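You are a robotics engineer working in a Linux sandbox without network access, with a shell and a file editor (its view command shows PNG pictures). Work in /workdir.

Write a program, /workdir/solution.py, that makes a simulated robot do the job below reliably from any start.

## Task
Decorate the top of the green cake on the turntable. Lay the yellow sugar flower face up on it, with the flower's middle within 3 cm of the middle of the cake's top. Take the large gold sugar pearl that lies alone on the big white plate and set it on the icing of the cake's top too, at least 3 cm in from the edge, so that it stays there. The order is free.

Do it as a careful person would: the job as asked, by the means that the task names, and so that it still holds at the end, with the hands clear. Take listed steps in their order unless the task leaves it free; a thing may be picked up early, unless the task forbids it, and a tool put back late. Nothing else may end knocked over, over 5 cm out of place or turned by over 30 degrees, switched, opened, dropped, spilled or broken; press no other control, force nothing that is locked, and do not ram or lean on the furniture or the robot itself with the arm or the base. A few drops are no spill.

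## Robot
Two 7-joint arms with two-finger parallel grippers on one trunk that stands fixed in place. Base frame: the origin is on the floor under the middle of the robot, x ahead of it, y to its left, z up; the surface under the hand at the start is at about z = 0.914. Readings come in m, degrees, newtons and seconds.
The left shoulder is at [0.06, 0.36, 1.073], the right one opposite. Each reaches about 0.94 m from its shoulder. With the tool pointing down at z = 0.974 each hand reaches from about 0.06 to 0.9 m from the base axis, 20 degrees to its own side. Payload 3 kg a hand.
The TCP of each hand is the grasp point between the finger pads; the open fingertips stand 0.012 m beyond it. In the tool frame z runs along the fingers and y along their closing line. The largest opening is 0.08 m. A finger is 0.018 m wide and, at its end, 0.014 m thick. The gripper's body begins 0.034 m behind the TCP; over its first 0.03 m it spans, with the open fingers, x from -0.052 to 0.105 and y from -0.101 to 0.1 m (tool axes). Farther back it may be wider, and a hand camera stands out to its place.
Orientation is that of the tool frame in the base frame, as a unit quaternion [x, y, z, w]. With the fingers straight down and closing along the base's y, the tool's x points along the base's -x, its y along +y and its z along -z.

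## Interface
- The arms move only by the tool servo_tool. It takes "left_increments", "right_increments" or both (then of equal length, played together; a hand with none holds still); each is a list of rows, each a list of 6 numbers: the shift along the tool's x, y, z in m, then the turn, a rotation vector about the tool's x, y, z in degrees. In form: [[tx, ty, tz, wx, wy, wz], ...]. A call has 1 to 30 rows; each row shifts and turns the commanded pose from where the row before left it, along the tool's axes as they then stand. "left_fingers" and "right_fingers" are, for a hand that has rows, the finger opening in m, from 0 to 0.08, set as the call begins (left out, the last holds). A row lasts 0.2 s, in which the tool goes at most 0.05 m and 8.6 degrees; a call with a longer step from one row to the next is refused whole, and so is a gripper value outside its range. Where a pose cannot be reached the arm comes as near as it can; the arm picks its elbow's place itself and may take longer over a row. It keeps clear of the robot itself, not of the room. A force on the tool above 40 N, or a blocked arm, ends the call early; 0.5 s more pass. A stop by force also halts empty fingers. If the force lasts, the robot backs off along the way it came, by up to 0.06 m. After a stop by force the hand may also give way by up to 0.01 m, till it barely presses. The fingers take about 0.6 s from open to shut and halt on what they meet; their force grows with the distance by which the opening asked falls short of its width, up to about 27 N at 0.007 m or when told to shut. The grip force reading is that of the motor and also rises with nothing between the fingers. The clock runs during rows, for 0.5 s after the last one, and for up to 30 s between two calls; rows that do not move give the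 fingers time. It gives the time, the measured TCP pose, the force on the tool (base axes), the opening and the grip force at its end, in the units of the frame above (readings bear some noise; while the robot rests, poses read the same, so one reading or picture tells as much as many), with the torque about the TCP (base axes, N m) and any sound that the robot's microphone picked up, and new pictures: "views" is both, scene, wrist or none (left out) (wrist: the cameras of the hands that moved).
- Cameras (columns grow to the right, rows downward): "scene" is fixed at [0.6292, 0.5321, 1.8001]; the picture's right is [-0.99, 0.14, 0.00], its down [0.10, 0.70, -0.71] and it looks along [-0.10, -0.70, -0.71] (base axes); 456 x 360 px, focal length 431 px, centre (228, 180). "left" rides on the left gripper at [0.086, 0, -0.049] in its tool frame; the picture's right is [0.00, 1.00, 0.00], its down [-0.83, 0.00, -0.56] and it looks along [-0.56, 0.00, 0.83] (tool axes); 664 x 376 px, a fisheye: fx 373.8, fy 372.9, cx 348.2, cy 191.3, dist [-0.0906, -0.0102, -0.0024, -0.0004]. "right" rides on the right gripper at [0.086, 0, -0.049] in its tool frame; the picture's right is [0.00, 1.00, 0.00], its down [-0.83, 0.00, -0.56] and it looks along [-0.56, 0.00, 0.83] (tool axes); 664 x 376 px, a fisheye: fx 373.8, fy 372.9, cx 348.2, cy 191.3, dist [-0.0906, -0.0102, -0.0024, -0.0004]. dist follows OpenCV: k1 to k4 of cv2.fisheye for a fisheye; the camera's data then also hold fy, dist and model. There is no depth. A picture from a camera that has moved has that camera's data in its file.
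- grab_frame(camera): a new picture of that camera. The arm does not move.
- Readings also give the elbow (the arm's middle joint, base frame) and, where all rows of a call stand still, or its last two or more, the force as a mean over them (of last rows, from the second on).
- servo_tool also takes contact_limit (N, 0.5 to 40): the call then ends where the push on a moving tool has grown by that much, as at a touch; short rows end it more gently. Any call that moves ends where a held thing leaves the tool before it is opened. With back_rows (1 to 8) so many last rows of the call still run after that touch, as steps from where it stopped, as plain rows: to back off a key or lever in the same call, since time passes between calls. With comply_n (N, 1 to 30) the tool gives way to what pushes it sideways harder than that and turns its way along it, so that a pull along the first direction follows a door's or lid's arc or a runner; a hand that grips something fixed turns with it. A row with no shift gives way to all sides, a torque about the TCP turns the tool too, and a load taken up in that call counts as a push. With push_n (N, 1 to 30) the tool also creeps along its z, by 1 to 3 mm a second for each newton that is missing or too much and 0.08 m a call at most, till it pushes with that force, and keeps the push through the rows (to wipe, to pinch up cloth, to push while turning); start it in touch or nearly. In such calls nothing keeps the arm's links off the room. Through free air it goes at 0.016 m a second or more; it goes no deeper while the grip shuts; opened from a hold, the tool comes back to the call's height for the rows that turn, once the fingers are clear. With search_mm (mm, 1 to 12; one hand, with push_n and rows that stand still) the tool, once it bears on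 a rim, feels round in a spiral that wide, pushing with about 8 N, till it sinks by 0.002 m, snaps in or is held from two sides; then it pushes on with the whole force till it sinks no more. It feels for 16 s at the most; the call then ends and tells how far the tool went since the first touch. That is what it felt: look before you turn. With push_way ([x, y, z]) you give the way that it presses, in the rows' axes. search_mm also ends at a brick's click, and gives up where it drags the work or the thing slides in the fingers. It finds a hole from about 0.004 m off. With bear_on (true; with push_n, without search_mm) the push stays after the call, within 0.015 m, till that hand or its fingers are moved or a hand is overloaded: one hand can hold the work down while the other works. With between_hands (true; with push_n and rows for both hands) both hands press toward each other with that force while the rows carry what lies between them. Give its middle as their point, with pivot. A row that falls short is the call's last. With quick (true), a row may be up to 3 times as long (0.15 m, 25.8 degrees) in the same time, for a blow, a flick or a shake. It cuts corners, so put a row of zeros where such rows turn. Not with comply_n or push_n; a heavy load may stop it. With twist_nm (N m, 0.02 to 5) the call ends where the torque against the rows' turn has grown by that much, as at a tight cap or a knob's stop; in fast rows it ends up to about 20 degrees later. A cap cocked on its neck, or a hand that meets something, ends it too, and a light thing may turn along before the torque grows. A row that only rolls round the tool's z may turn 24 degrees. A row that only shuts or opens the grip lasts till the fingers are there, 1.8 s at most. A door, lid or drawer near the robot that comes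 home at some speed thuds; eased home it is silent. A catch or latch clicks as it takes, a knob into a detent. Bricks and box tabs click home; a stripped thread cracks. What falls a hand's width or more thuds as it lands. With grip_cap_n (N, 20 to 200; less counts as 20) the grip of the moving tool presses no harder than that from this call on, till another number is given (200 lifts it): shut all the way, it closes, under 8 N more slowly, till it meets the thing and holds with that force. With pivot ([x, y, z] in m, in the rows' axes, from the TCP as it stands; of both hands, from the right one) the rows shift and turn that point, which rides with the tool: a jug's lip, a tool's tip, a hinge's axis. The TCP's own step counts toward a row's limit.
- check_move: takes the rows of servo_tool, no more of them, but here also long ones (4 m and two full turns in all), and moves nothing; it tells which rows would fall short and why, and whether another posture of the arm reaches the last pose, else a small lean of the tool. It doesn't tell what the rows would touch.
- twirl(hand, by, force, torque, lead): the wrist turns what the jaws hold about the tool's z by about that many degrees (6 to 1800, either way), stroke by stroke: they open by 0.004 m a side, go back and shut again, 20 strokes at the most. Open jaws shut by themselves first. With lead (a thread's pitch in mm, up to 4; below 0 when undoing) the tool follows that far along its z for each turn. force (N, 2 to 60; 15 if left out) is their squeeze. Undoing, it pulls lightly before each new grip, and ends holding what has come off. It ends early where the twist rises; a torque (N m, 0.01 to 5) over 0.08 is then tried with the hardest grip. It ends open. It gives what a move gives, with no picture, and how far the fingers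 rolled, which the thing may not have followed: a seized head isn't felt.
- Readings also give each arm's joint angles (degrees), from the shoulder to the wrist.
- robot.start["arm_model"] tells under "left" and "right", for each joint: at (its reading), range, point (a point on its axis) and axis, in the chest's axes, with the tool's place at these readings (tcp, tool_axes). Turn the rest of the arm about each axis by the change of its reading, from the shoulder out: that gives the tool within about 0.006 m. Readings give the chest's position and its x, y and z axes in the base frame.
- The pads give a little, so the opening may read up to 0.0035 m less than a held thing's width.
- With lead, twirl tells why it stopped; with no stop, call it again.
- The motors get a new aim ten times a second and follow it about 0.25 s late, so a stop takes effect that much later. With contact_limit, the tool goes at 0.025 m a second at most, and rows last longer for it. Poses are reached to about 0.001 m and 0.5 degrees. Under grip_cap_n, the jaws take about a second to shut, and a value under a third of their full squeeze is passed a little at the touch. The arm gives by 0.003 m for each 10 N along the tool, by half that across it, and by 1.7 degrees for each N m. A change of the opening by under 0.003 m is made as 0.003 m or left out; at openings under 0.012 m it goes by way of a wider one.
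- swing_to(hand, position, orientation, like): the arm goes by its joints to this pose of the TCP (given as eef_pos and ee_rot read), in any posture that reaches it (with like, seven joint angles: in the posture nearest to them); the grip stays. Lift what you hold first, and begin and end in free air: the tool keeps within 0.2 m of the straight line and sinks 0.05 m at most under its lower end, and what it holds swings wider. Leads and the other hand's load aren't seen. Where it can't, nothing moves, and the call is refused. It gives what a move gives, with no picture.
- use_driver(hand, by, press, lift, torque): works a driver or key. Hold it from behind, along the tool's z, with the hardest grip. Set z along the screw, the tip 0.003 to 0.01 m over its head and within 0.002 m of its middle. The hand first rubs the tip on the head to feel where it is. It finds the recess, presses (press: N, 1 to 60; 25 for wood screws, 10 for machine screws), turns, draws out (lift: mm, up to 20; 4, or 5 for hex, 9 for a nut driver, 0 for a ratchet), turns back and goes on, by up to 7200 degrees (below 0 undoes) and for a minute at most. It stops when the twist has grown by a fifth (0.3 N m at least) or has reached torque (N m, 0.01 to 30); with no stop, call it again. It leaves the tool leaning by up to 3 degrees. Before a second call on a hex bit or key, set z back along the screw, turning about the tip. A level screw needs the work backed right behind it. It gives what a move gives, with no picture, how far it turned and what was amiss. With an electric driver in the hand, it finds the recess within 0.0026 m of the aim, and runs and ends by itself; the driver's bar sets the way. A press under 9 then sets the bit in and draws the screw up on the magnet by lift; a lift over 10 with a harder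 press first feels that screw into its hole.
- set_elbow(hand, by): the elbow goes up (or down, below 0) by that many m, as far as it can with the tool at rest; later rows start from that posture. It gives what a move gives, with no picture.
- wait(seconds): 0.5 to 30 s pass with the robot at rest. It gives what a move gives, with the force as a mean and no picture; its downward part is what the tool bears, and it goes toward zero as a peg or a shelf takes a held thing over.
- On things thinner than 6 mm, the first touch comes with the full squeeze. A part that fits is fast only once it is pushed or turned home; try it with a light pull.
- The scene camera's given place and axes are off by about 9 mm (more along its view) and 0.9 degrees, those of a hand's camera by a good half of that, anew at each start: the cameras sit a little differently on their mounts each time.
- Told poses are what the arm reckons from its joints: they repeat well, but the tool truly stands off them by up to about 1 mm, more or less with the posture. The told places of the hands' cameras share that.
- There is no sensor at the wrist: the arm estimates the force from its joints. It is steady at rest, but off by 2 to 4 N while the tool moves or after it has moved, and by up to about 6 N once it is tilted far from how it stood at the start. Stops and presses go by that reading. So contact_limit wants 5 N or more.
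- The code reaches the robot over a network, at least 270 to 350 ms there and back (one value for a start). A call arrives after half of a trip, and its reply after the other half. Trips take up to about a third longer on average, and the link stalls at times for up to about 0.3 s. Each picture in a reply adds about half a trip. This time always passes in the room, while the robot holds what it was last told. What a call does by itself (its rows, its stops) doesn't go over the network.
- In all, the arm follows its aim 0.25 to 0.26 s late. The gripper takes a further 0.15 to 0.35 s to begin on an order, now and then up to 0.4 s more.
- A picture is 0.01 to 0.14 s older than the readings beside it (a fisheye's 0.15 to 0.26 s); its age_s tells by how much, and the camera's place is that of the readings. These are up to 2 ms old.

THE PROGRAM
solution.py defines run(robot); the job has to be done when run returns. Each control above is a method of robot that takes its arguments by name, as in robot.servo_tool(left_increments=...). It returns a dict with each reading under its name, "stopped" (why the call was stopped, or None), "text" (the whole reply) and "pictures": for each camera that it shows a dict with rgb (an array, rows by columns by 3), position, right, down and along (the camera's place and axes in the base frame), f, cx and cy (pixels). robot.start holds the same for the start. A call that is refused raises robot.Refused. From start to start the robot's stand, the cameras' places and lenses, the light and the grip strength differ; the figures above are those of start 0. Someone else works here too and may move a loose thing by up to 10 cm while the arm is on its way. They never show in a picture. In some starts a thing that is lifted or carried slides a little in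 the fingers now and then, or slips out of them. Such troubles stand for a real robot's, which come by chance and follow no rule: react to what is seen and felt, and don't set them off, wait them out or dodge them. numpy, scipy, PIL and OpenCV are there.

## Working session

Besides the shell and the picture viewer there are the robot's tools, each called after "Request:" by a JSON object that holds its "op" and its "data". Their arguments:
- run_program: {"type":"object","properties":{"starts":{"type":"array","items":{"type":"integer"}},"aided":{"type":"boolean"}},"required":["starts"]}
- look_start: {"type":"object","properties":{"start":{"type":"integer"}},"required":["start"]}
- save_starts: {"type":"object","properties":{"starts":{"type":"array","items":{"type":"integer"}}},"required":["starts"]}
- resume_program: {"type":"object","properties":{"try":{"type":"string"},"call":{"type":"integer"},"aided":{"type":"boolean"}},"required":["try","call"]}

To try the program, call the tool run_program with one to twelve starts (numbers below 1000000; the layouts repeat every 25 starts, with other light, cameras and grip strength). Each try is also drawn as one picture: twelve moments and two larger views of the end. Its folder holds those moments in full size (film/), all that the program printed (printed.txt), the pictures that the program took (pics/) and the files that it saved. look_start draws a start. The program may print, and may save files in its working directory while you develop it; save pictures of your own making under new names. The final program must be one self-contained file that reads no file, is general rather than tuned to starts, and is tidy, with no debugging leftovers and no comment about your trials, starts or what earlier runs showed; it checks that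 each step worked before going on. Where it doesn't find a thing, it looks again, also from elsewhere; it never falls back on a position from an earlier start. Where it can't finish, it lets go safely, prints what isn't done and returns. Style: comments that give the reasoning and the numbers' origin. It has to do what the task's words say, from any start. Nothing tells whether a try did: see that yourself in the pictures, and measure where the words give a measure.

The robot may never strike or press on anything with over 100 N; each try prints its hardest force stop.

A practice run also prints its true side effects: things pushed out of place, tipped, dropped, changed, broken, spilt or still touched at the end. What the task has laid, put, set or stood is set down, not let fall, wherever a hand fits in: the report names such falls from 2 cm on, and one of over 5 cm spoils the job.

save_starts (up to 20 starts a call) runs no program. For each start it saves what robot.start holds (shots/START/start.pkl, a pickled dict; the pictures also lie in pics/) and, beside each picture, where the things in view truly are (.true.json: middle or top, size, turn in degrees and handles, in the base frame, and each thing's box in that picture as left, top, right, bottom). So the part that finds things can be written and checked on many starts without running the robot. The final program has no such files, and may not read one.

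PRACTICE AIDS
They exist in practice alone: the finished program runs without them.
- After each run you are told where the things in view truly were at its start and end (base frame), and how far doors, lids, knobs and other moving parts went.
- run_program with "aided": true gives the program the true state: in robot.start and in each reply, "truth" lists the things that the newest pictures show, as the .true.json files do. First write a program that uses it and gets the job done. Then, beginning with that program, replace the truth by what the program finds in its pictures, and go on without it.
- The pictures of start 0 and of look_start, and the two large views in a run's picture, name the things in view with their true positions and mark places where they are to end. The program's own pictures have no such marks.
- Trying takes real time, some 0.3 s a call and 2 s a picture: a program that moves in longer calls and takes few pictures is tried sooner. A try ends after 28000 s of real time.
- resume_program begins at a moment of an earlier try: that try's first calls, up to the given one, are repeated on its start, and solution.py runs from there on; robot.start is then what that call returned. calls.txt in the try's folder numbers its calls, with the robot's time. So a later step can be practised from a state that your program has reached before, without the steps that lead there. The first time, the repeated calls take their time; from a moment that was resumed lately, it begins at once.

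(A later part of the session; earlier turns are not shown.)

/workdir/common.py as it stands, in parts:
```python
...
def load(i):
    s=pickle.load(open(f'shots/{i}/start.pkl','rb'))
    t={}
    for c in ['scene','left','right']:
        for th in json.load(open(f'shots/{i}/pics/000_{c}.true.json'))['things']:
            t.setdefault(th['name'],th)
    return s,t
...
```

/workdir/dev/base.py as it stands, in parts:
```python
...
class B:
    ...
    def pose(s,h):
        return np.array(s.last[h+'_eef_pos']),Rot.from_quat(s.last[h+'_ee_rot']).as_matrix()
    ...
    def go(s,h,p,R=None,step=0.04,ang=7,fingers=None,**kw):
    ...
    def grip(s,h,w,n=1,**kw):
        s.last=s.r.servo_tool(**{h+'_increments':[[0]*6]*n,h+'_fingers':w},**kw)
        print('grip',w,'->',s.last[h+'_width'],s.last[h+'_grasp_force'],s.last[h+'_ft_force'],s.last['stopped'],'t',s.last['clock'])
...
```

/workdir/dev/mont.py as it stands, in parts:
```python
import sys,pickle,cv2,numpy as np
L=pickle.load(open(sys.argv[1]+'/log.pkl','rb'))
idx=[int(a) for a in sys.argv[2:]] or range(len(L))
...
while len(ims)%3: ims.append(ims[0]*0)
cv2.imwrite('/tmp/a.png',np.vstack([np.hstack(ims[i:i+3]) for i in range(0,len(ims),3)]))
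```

```bash
cd /workdir; cut -c1-230 runs/005_start2/printed.txt | grep -v "^{'stopped" | grep -v '   pic' | sed -e 's/np.float64//g' | head -90
```

```text
   TRUTH yellow sugar flower ([0.54, -0.05, 0.918], -90.0, 0)
   TRUTH cake top ([0.835, -0.097, 1.197], -90.0, None)
   TRUTH large gold pearl ([0.51, 0.16, 0.927], -90.0, 0)
   .1 t=3.2 [0.431, -0.2226, 1.4177] F=[0.0, 1.3, 0.3] w=0.0799 g=0.1  
   .2 t=5.9 [0.4315, -0.02, 1.2322] F=[-1.6, 0.9, -0.7] w=0.0799 g=0.0  
   .4 t=9.2 [0.4939, 0.1428, 1.0373] F=[-0.7, 1.4, -0.9] w=0.0799 g=0.1  
   .6 t=12.9 [0.4983, 0.1037, 0.9846] F=[-0.4, 1.9, 0.0] w=0.0799 g=0.0  
   .8 t=16.6 [0.5499, 0.2063, 0.9856] F=[-0.1, 3.2, -0.2] w=0.0799 g=0.0  
   .10 t=20.1 [0.4536, 0.1455, 0.985] F=[0.7, 1.1, -0.5] w=0.0799 g=0.0  
   .12 t=23.5 [0.4739, 0.1183, 1.0674] F=[-1.1, -0.3, -2.0] w=0.0799 g=0.0  
seat [ 0.1134 -2.5477 -1.8012] [-0.1477 -0.0541  0.4401] [0.5106 0.1605 0.9257] 0.0001837689111259599 [(0.006984482481023438), (0.007196363029932039), (0.007066181327804119), (0.007125130229
   .14 t=27.4 [0.6494, -0.0951, 1.359] F=[-1.0, 1.3, -0.4] w=0.0799 g=0.1  
   .16 t=30.1 [0.6742, -0.1837, 1.2315] F=[0.5, -1.5, -1.9] w=0.0799 g=0.0  
cake Cake(top=array([ 0.8362, -0.0954,  1.1932]), radius=(0.1013883368612487)) 0.00034351467638582545
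   .18 t=32.8 [0.7022, -0.0947, 1.2293] F=[-0.8, -0.5, -1.5] w=0.0799 g=0.0  
   .20 t=35.6 [0.7105, -0.0961, 1.3322] F=[-1.6, 1.4, -0.5] w=0.0799 g=0.0  
cake Cake(top=array([ 0.8342, -0.0951,  1.1944]), radius=(0.1008115000416639)) 0.0003957864536765776
   .22 t=38.9 [0.4321, -0.0201, 1.2303] F=[-0.3, 0.0, -0.7] w=0.0799 g=0.0  
   .24 t=41.7 [0.514, -0.0626, 1.0362] F=[-1.0, 0.7, -1.5] w=0.0799 g=0.0  
   .26 t=44.1 [0.5274, -0.0588, 0.9681] F=[-0.3, -1.1, -1.9] w=0.052 g=0.1  
   TRUTH yellow sugar flower ([0.552, -0.136, 0.918], -96.0, 0)
SETBACK the flower is no longer where it was None [ 0.5274 -0.0588  0.9681]
   .30 t=47.0 [0.5273, -0.0589, 0.9679] F=[-0.3, -1.3, -2.0] w=0.049 g=0.0  
   .31 t=48.3 [0.4963, -0.0591, 0.9971] F=[0.0, 0.1, -1.1] w=0.049 g=0.1  
   .32 t=51.0 [0.4312, -0.019, 1.2319] F=[0.0, 1.3, -1.2] w=0.049 g=0.1  
   .34 t=54.1 [0.5237, -0.1437, 1.0358] F=[-0.1, 0.5, -0.3] w=0.049 g=0.1  
   .36 t=56.5 [0.538, -0.1434, 0.9673] F=[-0.2, 0.5, -1.1] w=0.052 g=0.1  
flower far [ 0.5517 -0.1352  0.92  ] 0.015264056656450033 -24.3863871951005 near [ 0.5506 -0.1366  0.92  ] 0.015253988559556413 -24.2410028575586 tri [ 0.553  -0.135   0.9183] 0.00026704684576341775 yaw 29.613612804899503
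   .38 t=58.8 [0.5464, -0.1372, 0.9407] F=[0.4, -0.5, -0.3] w=0.052 g=0.1  
   .39 t=60.9 [0.5506, -0.1365, 0.9297] F=[-0.3, 0.1, -1.6] w=0.052 g=0.1  
   .41 t=63.4 [0.5506, -0.1366, 0.9299] F=[-0.3, 0.0, -1.6] w=0.0275 g=15.7  
   TRUTH yellow sugar flower ([0.552, -0.136, 0.918], -96.0, 1)
   .43 t=66.3 [0.5299, -0.1477, 0.9951] F=[-0.4, 0.0, -2.5] w=0.0247 g=16.4  
   .44 t=69.8 [0.5836, -0.0955, 1.2392] F=[0.6, -0.1, -1.2] w=0.0247 g=17.1  
   TRUTH yellow sugar flower ([0.587, -0.095, 1.228], -125.0, 7)
recheck None inf
   .46 t=73.1 [0.7366, -0.0951, 1.2298] F=[-0.7, 0.9, -0.5] w=0.0247 g=16.5  
   .47 t=75.7 [0.8182, -0.0966, 1.226] F=[-1.7, 0.4, -0.5] w=0.0247 g=17.0  
   TRUTH yellow sugar flower ([0.821, -0.096, 1.215], -125.0, 7)
   .49 t=78.5 [0.8175, -0.0952, 1.2178] F=[-0.7, 0.4, -0.8] w=0.0247 g=16.9  
   .50 t=80.0 [0.8175, -0.095, 1.2168] F=[-0.9, 0.5, 0.0] w=0.0247 g=16.4  
   .51 t=81.4 [0.8174, -0.0951, 1.2156] F=[-0.7, 0.5, -0.8] w=0.0247 g=16.6  
   .52 t=82.9 [0.8174, -0.095, 1.2155] F=[-0.6, 0.7, -0.8] w=0.0247 g=16.4  
   .53 t=84.3 [0.8175, -0.0951, 1.2148] F=[-0.5, 0.5, -0.6] w=0.0247 g=16.2  
   .54 t=85.7 [0.8176, -0.095, 1.2137] F=[-0.7, 0.6, -0.8] w=0.0247 g=16.7  
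   .55 t=87.2 [0.8174, -0.095, 1.2131] F=[-0.3, 0.8, 0.6] w=0.0247 g=17.2  
   .56 t=88.6 [0.8173, -0.0952, 1.2131] F=[0.0, 0.4, 2.2] w=0.0247 g=17.0  
touch flower 3.1 [0.0, -0.8, -0.8, -0.6, -0.8, 0.6, 2.2]
   .57 t=90.1 [0.8171, -0.0951, 1.2126] F=[-0.9, 0.6, 0.5] w=0.0436 g=0.1  
   .58 t=92.1 [0.8074, -0.0953, 1.2319] F=[-0.6, 1.8, -1.7] w=0.0436 g=0.0  
   .59 t=94.5 [0.7075, -0.0955, 1.2404] F=[-0.3, 1.1, 0.0] w=0.0436 g=0.0  
   .60 t=96.4 [0.7082, -0.0956, 1.3318] F=[-2.1, 1.0, -0.5] w=0.0436 g=0.2  
   TRUTH yellow sugar flower ([0.821, -0.095, 1.202], -125.0, 5)
   TRUTH cake top ([0.835, -0.097, 1.197], -89.0, None)
placed (array([ 0.8221, -0.0951,  1.2004]), (0.01524646113592247))
   .62 t=99.8 [0.4312, -0.0193, 1.2321] F=[0.9, 0.8, -1.8] w=0.0436 g=0.0  
   .64 t=103.2 [0.4939, 0.144, 1.0384] F=[-0.5, 0.7, 0.1] w=0.0436 g=0.0  
   .66 t=105.8 [0.505, 0.1563, 0.9678] F=[0.1, 2.5, -1.7] w=0.0337 g=0.0  
pearl far [0.5126 0.1629 0.921 ] 0.007014303524048023 0.0 near [0.5166 0.1656 0.921 ] 0.007262326991148276 0.0 tri [0.51   0.1601 0.9265] 0.00011959983053620327 yaw 39.12013416294409
   .68 t=108.1 [0.5076, 0.1583, 0.9457] F=[0.0, 1.2, -1.0] w=0.0337 g=0.0  
   .69 t=110.1 [0.51, 0.1597, 0.9347] F=[-0.5, 0.9, -1.0] w=0.0337 g=0.0  
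   .71 t=112.7 [0.51, 0.1597, 0.9347] F=[-0.5, 0.8, -1.0] w=0.0128 g=19.1  
   .73 t=115.6 [0.4967, 0.1495, 1.0026] F=[1.5, 1.9, -2.6] w=0.0128 g=18.9  
   .74 t=120.0 [0.5823, -0.0956, 1.2394] F=[-1.5, -0.2, -1.6] w=0.0128 g=19.2  
   TRUTH large gold pearl ([0.583, -0.095, 1.232], -129.0, 5)
recheck None inf
   .76 t=123.2 [0.705, -0.1119, 1.2291] F=[-1.2, 0.6, 0.0] w=0.0128 g=19.4  
   .77 t=125.9 [0.7847, -0.114, 1.2259] F=[-1.2, 1.6, -1.0] w=0.0128 g=19.6  
   TRUTH large gold pearl ([0.786, -0.114, 1.219], -129.0, 5)
   .79 t=128.5 [0.7851, -0.1128, 1.2162] F=[-0.6, 1.0, -0.4] w=0.0128 g=18.9  
   .80 t=129.9 [0.785, -0.1126, 1.2162] F=[-0.6, 0.8, -0.4] w=0.0128 g=19.0  
   .81 t=131.4 [0.7848, -0.1127, 1.2154] F=[-1.1, 0.5, -0.7] w=0.0128 g=18.7  
   .82 t=132.8 [0.785, -0.1128, 1.2146] F=[-0.7, 0.2, -0.5] w=0.0128 g=19.3  
   .83 t=134.3 [0.7851, -0.1126, 1.2135] F=[-0.9, 0.8, -0.5] w=0.0128 g=18.4  
   .84 t=135.7 [0.7853, -0.1131, 1.2125] F=[-0.8, 1.3, -0.4] w=0.0128 g=19.1  
   .85 t=137.1 [0.7851, -0.1131, 1.212] F=[-1.0, 0.8, 0.3] w=0.0128 g=18.8  
   .86 t=138.6 [0.7848, -0.1131, 1.212] F=[-1.4, 0.8, 2.4] w=0.0128 g=19.4  
touch pearl 2.5 [-0.4, -0.7, -0.5, -0.5, -0.4, 0.3, 2.4]
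   .87 t=140.0 [0.7844, -0.1131, 1.211] F=[-0.9, 0.3, -0.2] w=0.0257 g=0.1  
   .88 t=142.1 [0.7779, -0.1126, 1.2313] F=[0.2, 0.7, -0.4] w=0.0257 g=0.1  
   .89 t=144.6 [0.6776, -0.1137, 1.2411] F=[-1.1, -0.2, -1.5] w=0.0257 g=0.1  
   .90 t=146.4 [0.7091, -0.0945, 1.3315] F=[-1.2, 0.6, -1.2] w=0.0257 g=0.1  
   TRUTH yellow sugar flower ([0.821, -0.095, 1.202], -126.0, 5)
   TRUTH cake top ([0.835, -0.097, 1.197], -91.0, None)
   TRUTH large gold pearl ([0.785, -0.112, 1.204], -131.0, 5)
placed (array([ 0.7867, -0.1111,  1.2014]), (0.007190932888364188))
```

```bash
cd /workdir; grep -n '   pic' runs/005_start2/printed.txt | tr '\n' ' '; cat > dev/crop.py <<'E'
import sys,pickle,cv2,numpy as np
# usage: crop.py run x0 y0 w h scale idx...
L=pickle.load(open(sys.argv[1]+'/log.pkl','rb'));x0,y0,w,h,sc=map(int,sys.argv[2:7]);ims=[]
for k in map(int,sys.argv[7:]):
    r=L[k][2]['rgb'][y0:y0+h,x0:x0+w][::-1,::-1,::-1];r=np.clip(r*(200/np.percentile(r,95)),0,255).astype(np.uint8)
    r=cv2.resize(r,None,fx=sc,fy=sc,interpolation=cv2.INTER_CUBIC);cv2.putText(r,f'{k} {L[k][0]}',(5,15),0,0.5,(0,0,255));ims.append(r)
n=max(1,1800//(w*sc))
while len(ims)%n: ims.append(ims[0]*0)
cv2.imwrite('/tmp/a.png',np.vstack([np.hstack(ims[i:i+n]) for i in range(0,len(ims),n)]))
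E
python3 dev/crop.py runs/005_start2 250 180 200 196 3 16 17 18 19 20 21 22
```

```text
6:   pic 0 right 8:   pic 1 right 10:   pic 2 right 12:   pic 3 right 14:   pic 4 right 16:   pic 5 right 19:   pic 6 right 21:   pic 7 right 24:   pic 8 right 26:   pic 9 right 29:   pic 10 right 31:   pic 11 right 33:   pic 12 right 36:   pic 13 right 37:   pic 14 scene 41:   pic 15 right 43:   pic 16 right 45:   pic 17 right 49:   pic 18 right 51:   pic 19 right 55:   pic 20 right 60:   pic 21 right 75:   pic 22 right 80:   pic 23 right 82:   pic 24 right 84:   pic 25 right 88:   pic 26 right 90:   pic 27 right 93:   pic 28 right 98:   pic 29 right 113:   pic 30 right 
```

View /tmp/a.png

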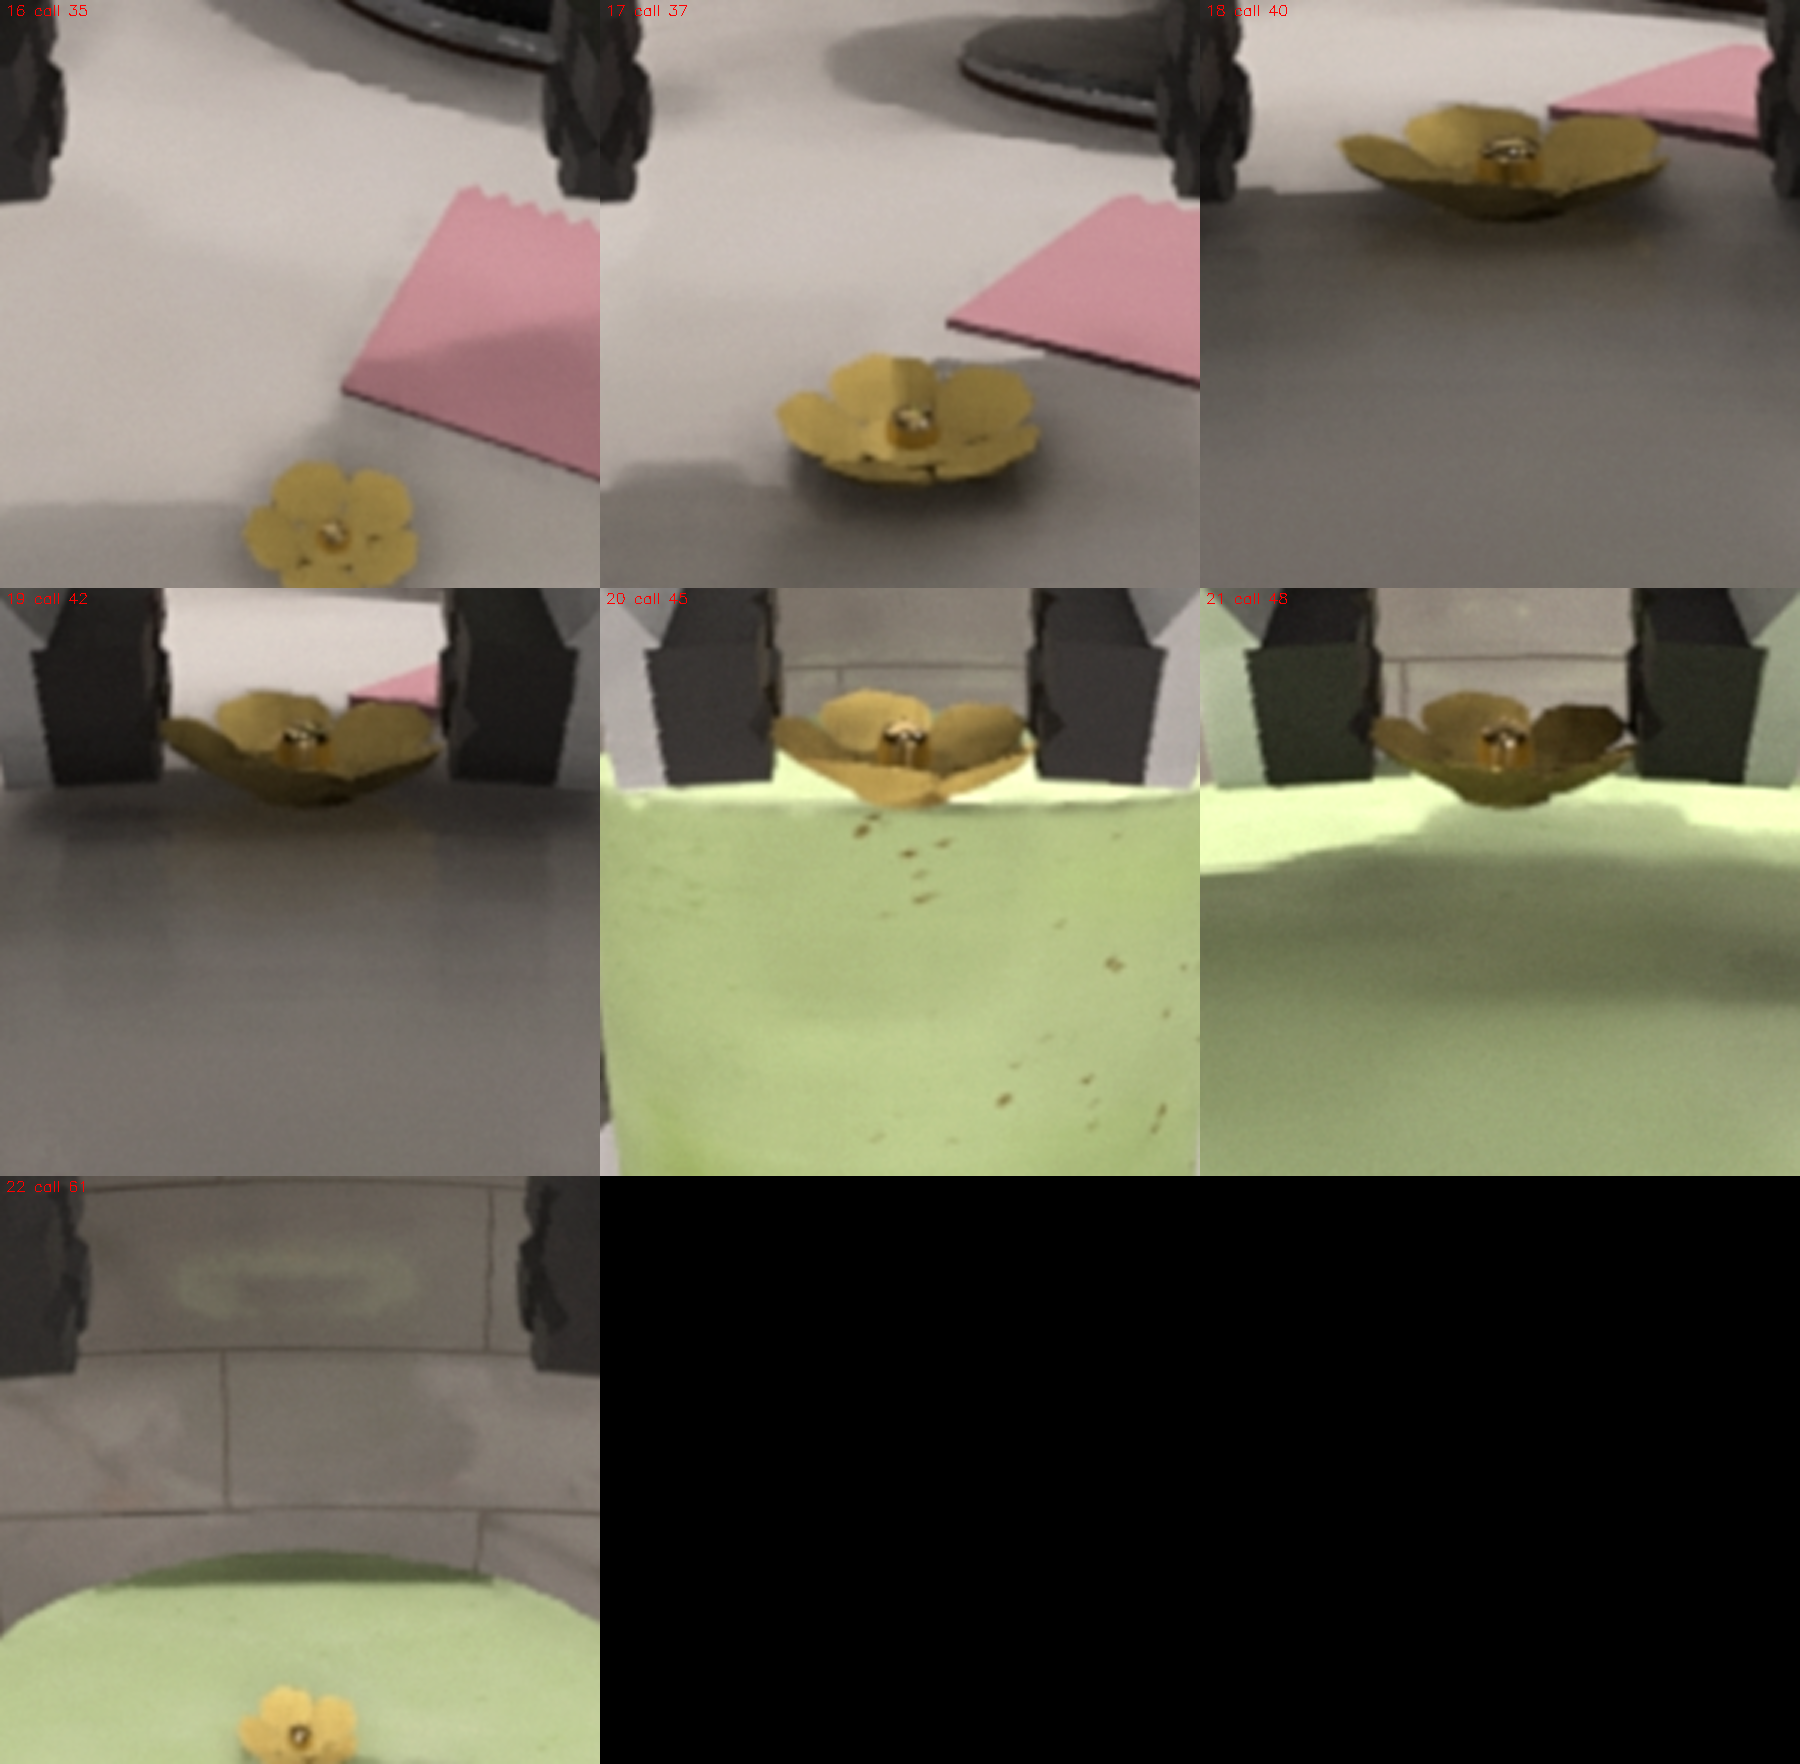

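```bash
cd /workdir; cat dev/base.py > solution.py; cat >> solution.py <<'E'
def run(robot):
    b=B(robot)
    for w in [0.031,0.030,0.0295,0.029,0.0285,0.028]:
        b.grip('right',0.036)
        b.grip('right',w)
        r=robot.wait(seconds=2);print('    ',r['right_width'],r['right_grasp_force'])
        if r['right_grasp_force']>9:break
    b.last=r
    p,R=b.pose('right')
    b.go('right',p+[0,0,0.03],R,step=0.01)
    r=robot.wait(seconds=8);print('    ',r['right_width'],r['right_grasp_force'])
    b.go('right',p,R,step=0.004)
    b.grip('right',0.04)
E
```

```text
(no output)
```

Request:
{"op": "resume_program", "data": {"try": "runs/005_start2", "call": 39}}

```text
start 2: the program ran to its end; ended at 109 s after 22 calls; force stops 0; side effects: none; picture: runs/006_start2/film.png
truly, at the start (base frame, m): yellow sugar flower middle [0.54, -0.05, 0.918], turned -90.0 degrees; cake top top [0.835, -0.097, 1.197], turned -90.0 degrees; large gold pearl middle [0.51, 0.16, 0.927], turned -90.0 degrees
truly, at the end (base frame, m): yellow sugar flower middle [0.552, -0.136, 0.918], turned -96.0 degrees; cake top top [0.835, -0.097, 1.197], turned -90.0 degrees; large gold pearl middle [0.51, 0.16, 0.927], turned -90.0 degrees; pink icing comb middle [0.63, -0.2, 0.915], turned -90.0 degrees; small paint bowl middle [0.678, 0.079, 0.937], turned -90.0 degrees; cake turntable middle [0.831, -0.105, 0.968], turned -90.0 degrees; side plate middle [0.51, 0.16, 0.924], turned -90.0 degrees; turntable platter middle [0.831, -0.105, 1.037], turned to 0.0 degrees (shut 0.0, open 360.0); cake board middle [0.832, -0.099, 1.045], turned -90.0 degrees; white pearl dish middle [0.665, -0.44, 0.924], turned -90.0 degrees; green cake middle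 [0.835, -0.097, 1.122], turned -90.0 degrees; wooden paint brush bristles middle [0.762, 0.18, 0.918], turned to 0.3 degrees (shut 0.0, open 55.0); wide black brush bristles middle [0.62, 0.299, 0.92], turned to 0.4 degrees (shut 0.0, open 55.0)
truly, parts that move: wide black brush bristles turns from 0 (shut) to 55 (open) degrees: 0.4 at the start, 0.4 to 0.4 on the way, 0.4 at the end; wooden paint brush bristles turns from 0 (shut) to 55 (open) degrees: 0.3 at the start, 0.3 to 0.3 on the way, 0.3 at the end; turntable platter turns from 0 (shut) to 360 (open) degrees: 0 at the start, 0 to 0 on the way, 0 at the end; top tool cabinet drawer slides from 0 (shut) to 475 (open) mm: 0 at the start, 0 to 0 on the way, 0 at the end; third wall cupboard cupboard door turns from 0 (shut) to 94 (open) degrees: 0 at the start, 0 to 0 on the way, 0 at the end
grip 0.036 -> 0.036 0.1 [-0.3, 0.0, -1.6] None t 62.1
grip 0.031 -> 0.0313 0.9 [-0.4, 0.1, -1.6] None t 63.7
     0.0313 1.2
grip 0.036 -> 0.0364 0.0 [-0.3, 0.1, -1.6] None t 68.1
grip 0.03 -> 0.0301 4.6 [-0.3, 0.1, -1.6] None t 69.3
     0.0301 4.5
grip 0.036 -> 0.036 0.0 [-0.4, 0.2, -1.5] None t 73.4
grip 0.0295 -> 0.0299 4.9 [-0.4, 0.2, -1.6] None t 74.9
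     0.0299 4.9
grip 0.036 -> 0.0358 0.1 [-0.4, 0.1, -1.6] None t 79.2
grip 0.029 -> 0.0301 4.2 [-0.4, 0.1, -1.5] None t 80.7
     0.0302 4.0
grip 0.036 -> 0.0362 0.1 [-0.3, 0.2, -1.6] None t 84.8
grip 0.0285 -> 0.0299 5.2 [-0.3, 0.2, -1.5] None t 86.2
     0.0299 5.7
grip 0.036 -> 0.0358 0.0 [-0.4, 0.3, -1.6] None t 90.6
grip 0.028 -> 0.0295 6.2 [-0.4, 0.1, -1.5] None t 92.0
     0.0295 5.6
right to [ 0.5505 -0.1366  0.9599] err [ 0.6  0.2 -0.2] ang 0.0 None F [-1.5, 0.6, -0.2] w 0.0295 5.8 j [-10.4, 2.4, 34.7, 142.0, 1.4, 16.0, -6.5] t 96.5
     0.0295 5.7
right to [ 0.5505 -0.1366  0.9299] err [-0.5  0.3 -0.1] ang 0.16 None F [-1.1, 0.4, -0.9] w 0.0295 6.4 j [-13.1, 7.4, 35.9, 142.5, -9.2, 11.6, 1.3] t 107.7
grip 0.04 -> 0.0398 0.0 [-0.6, 0.0, -2.2] None t 108.9
```

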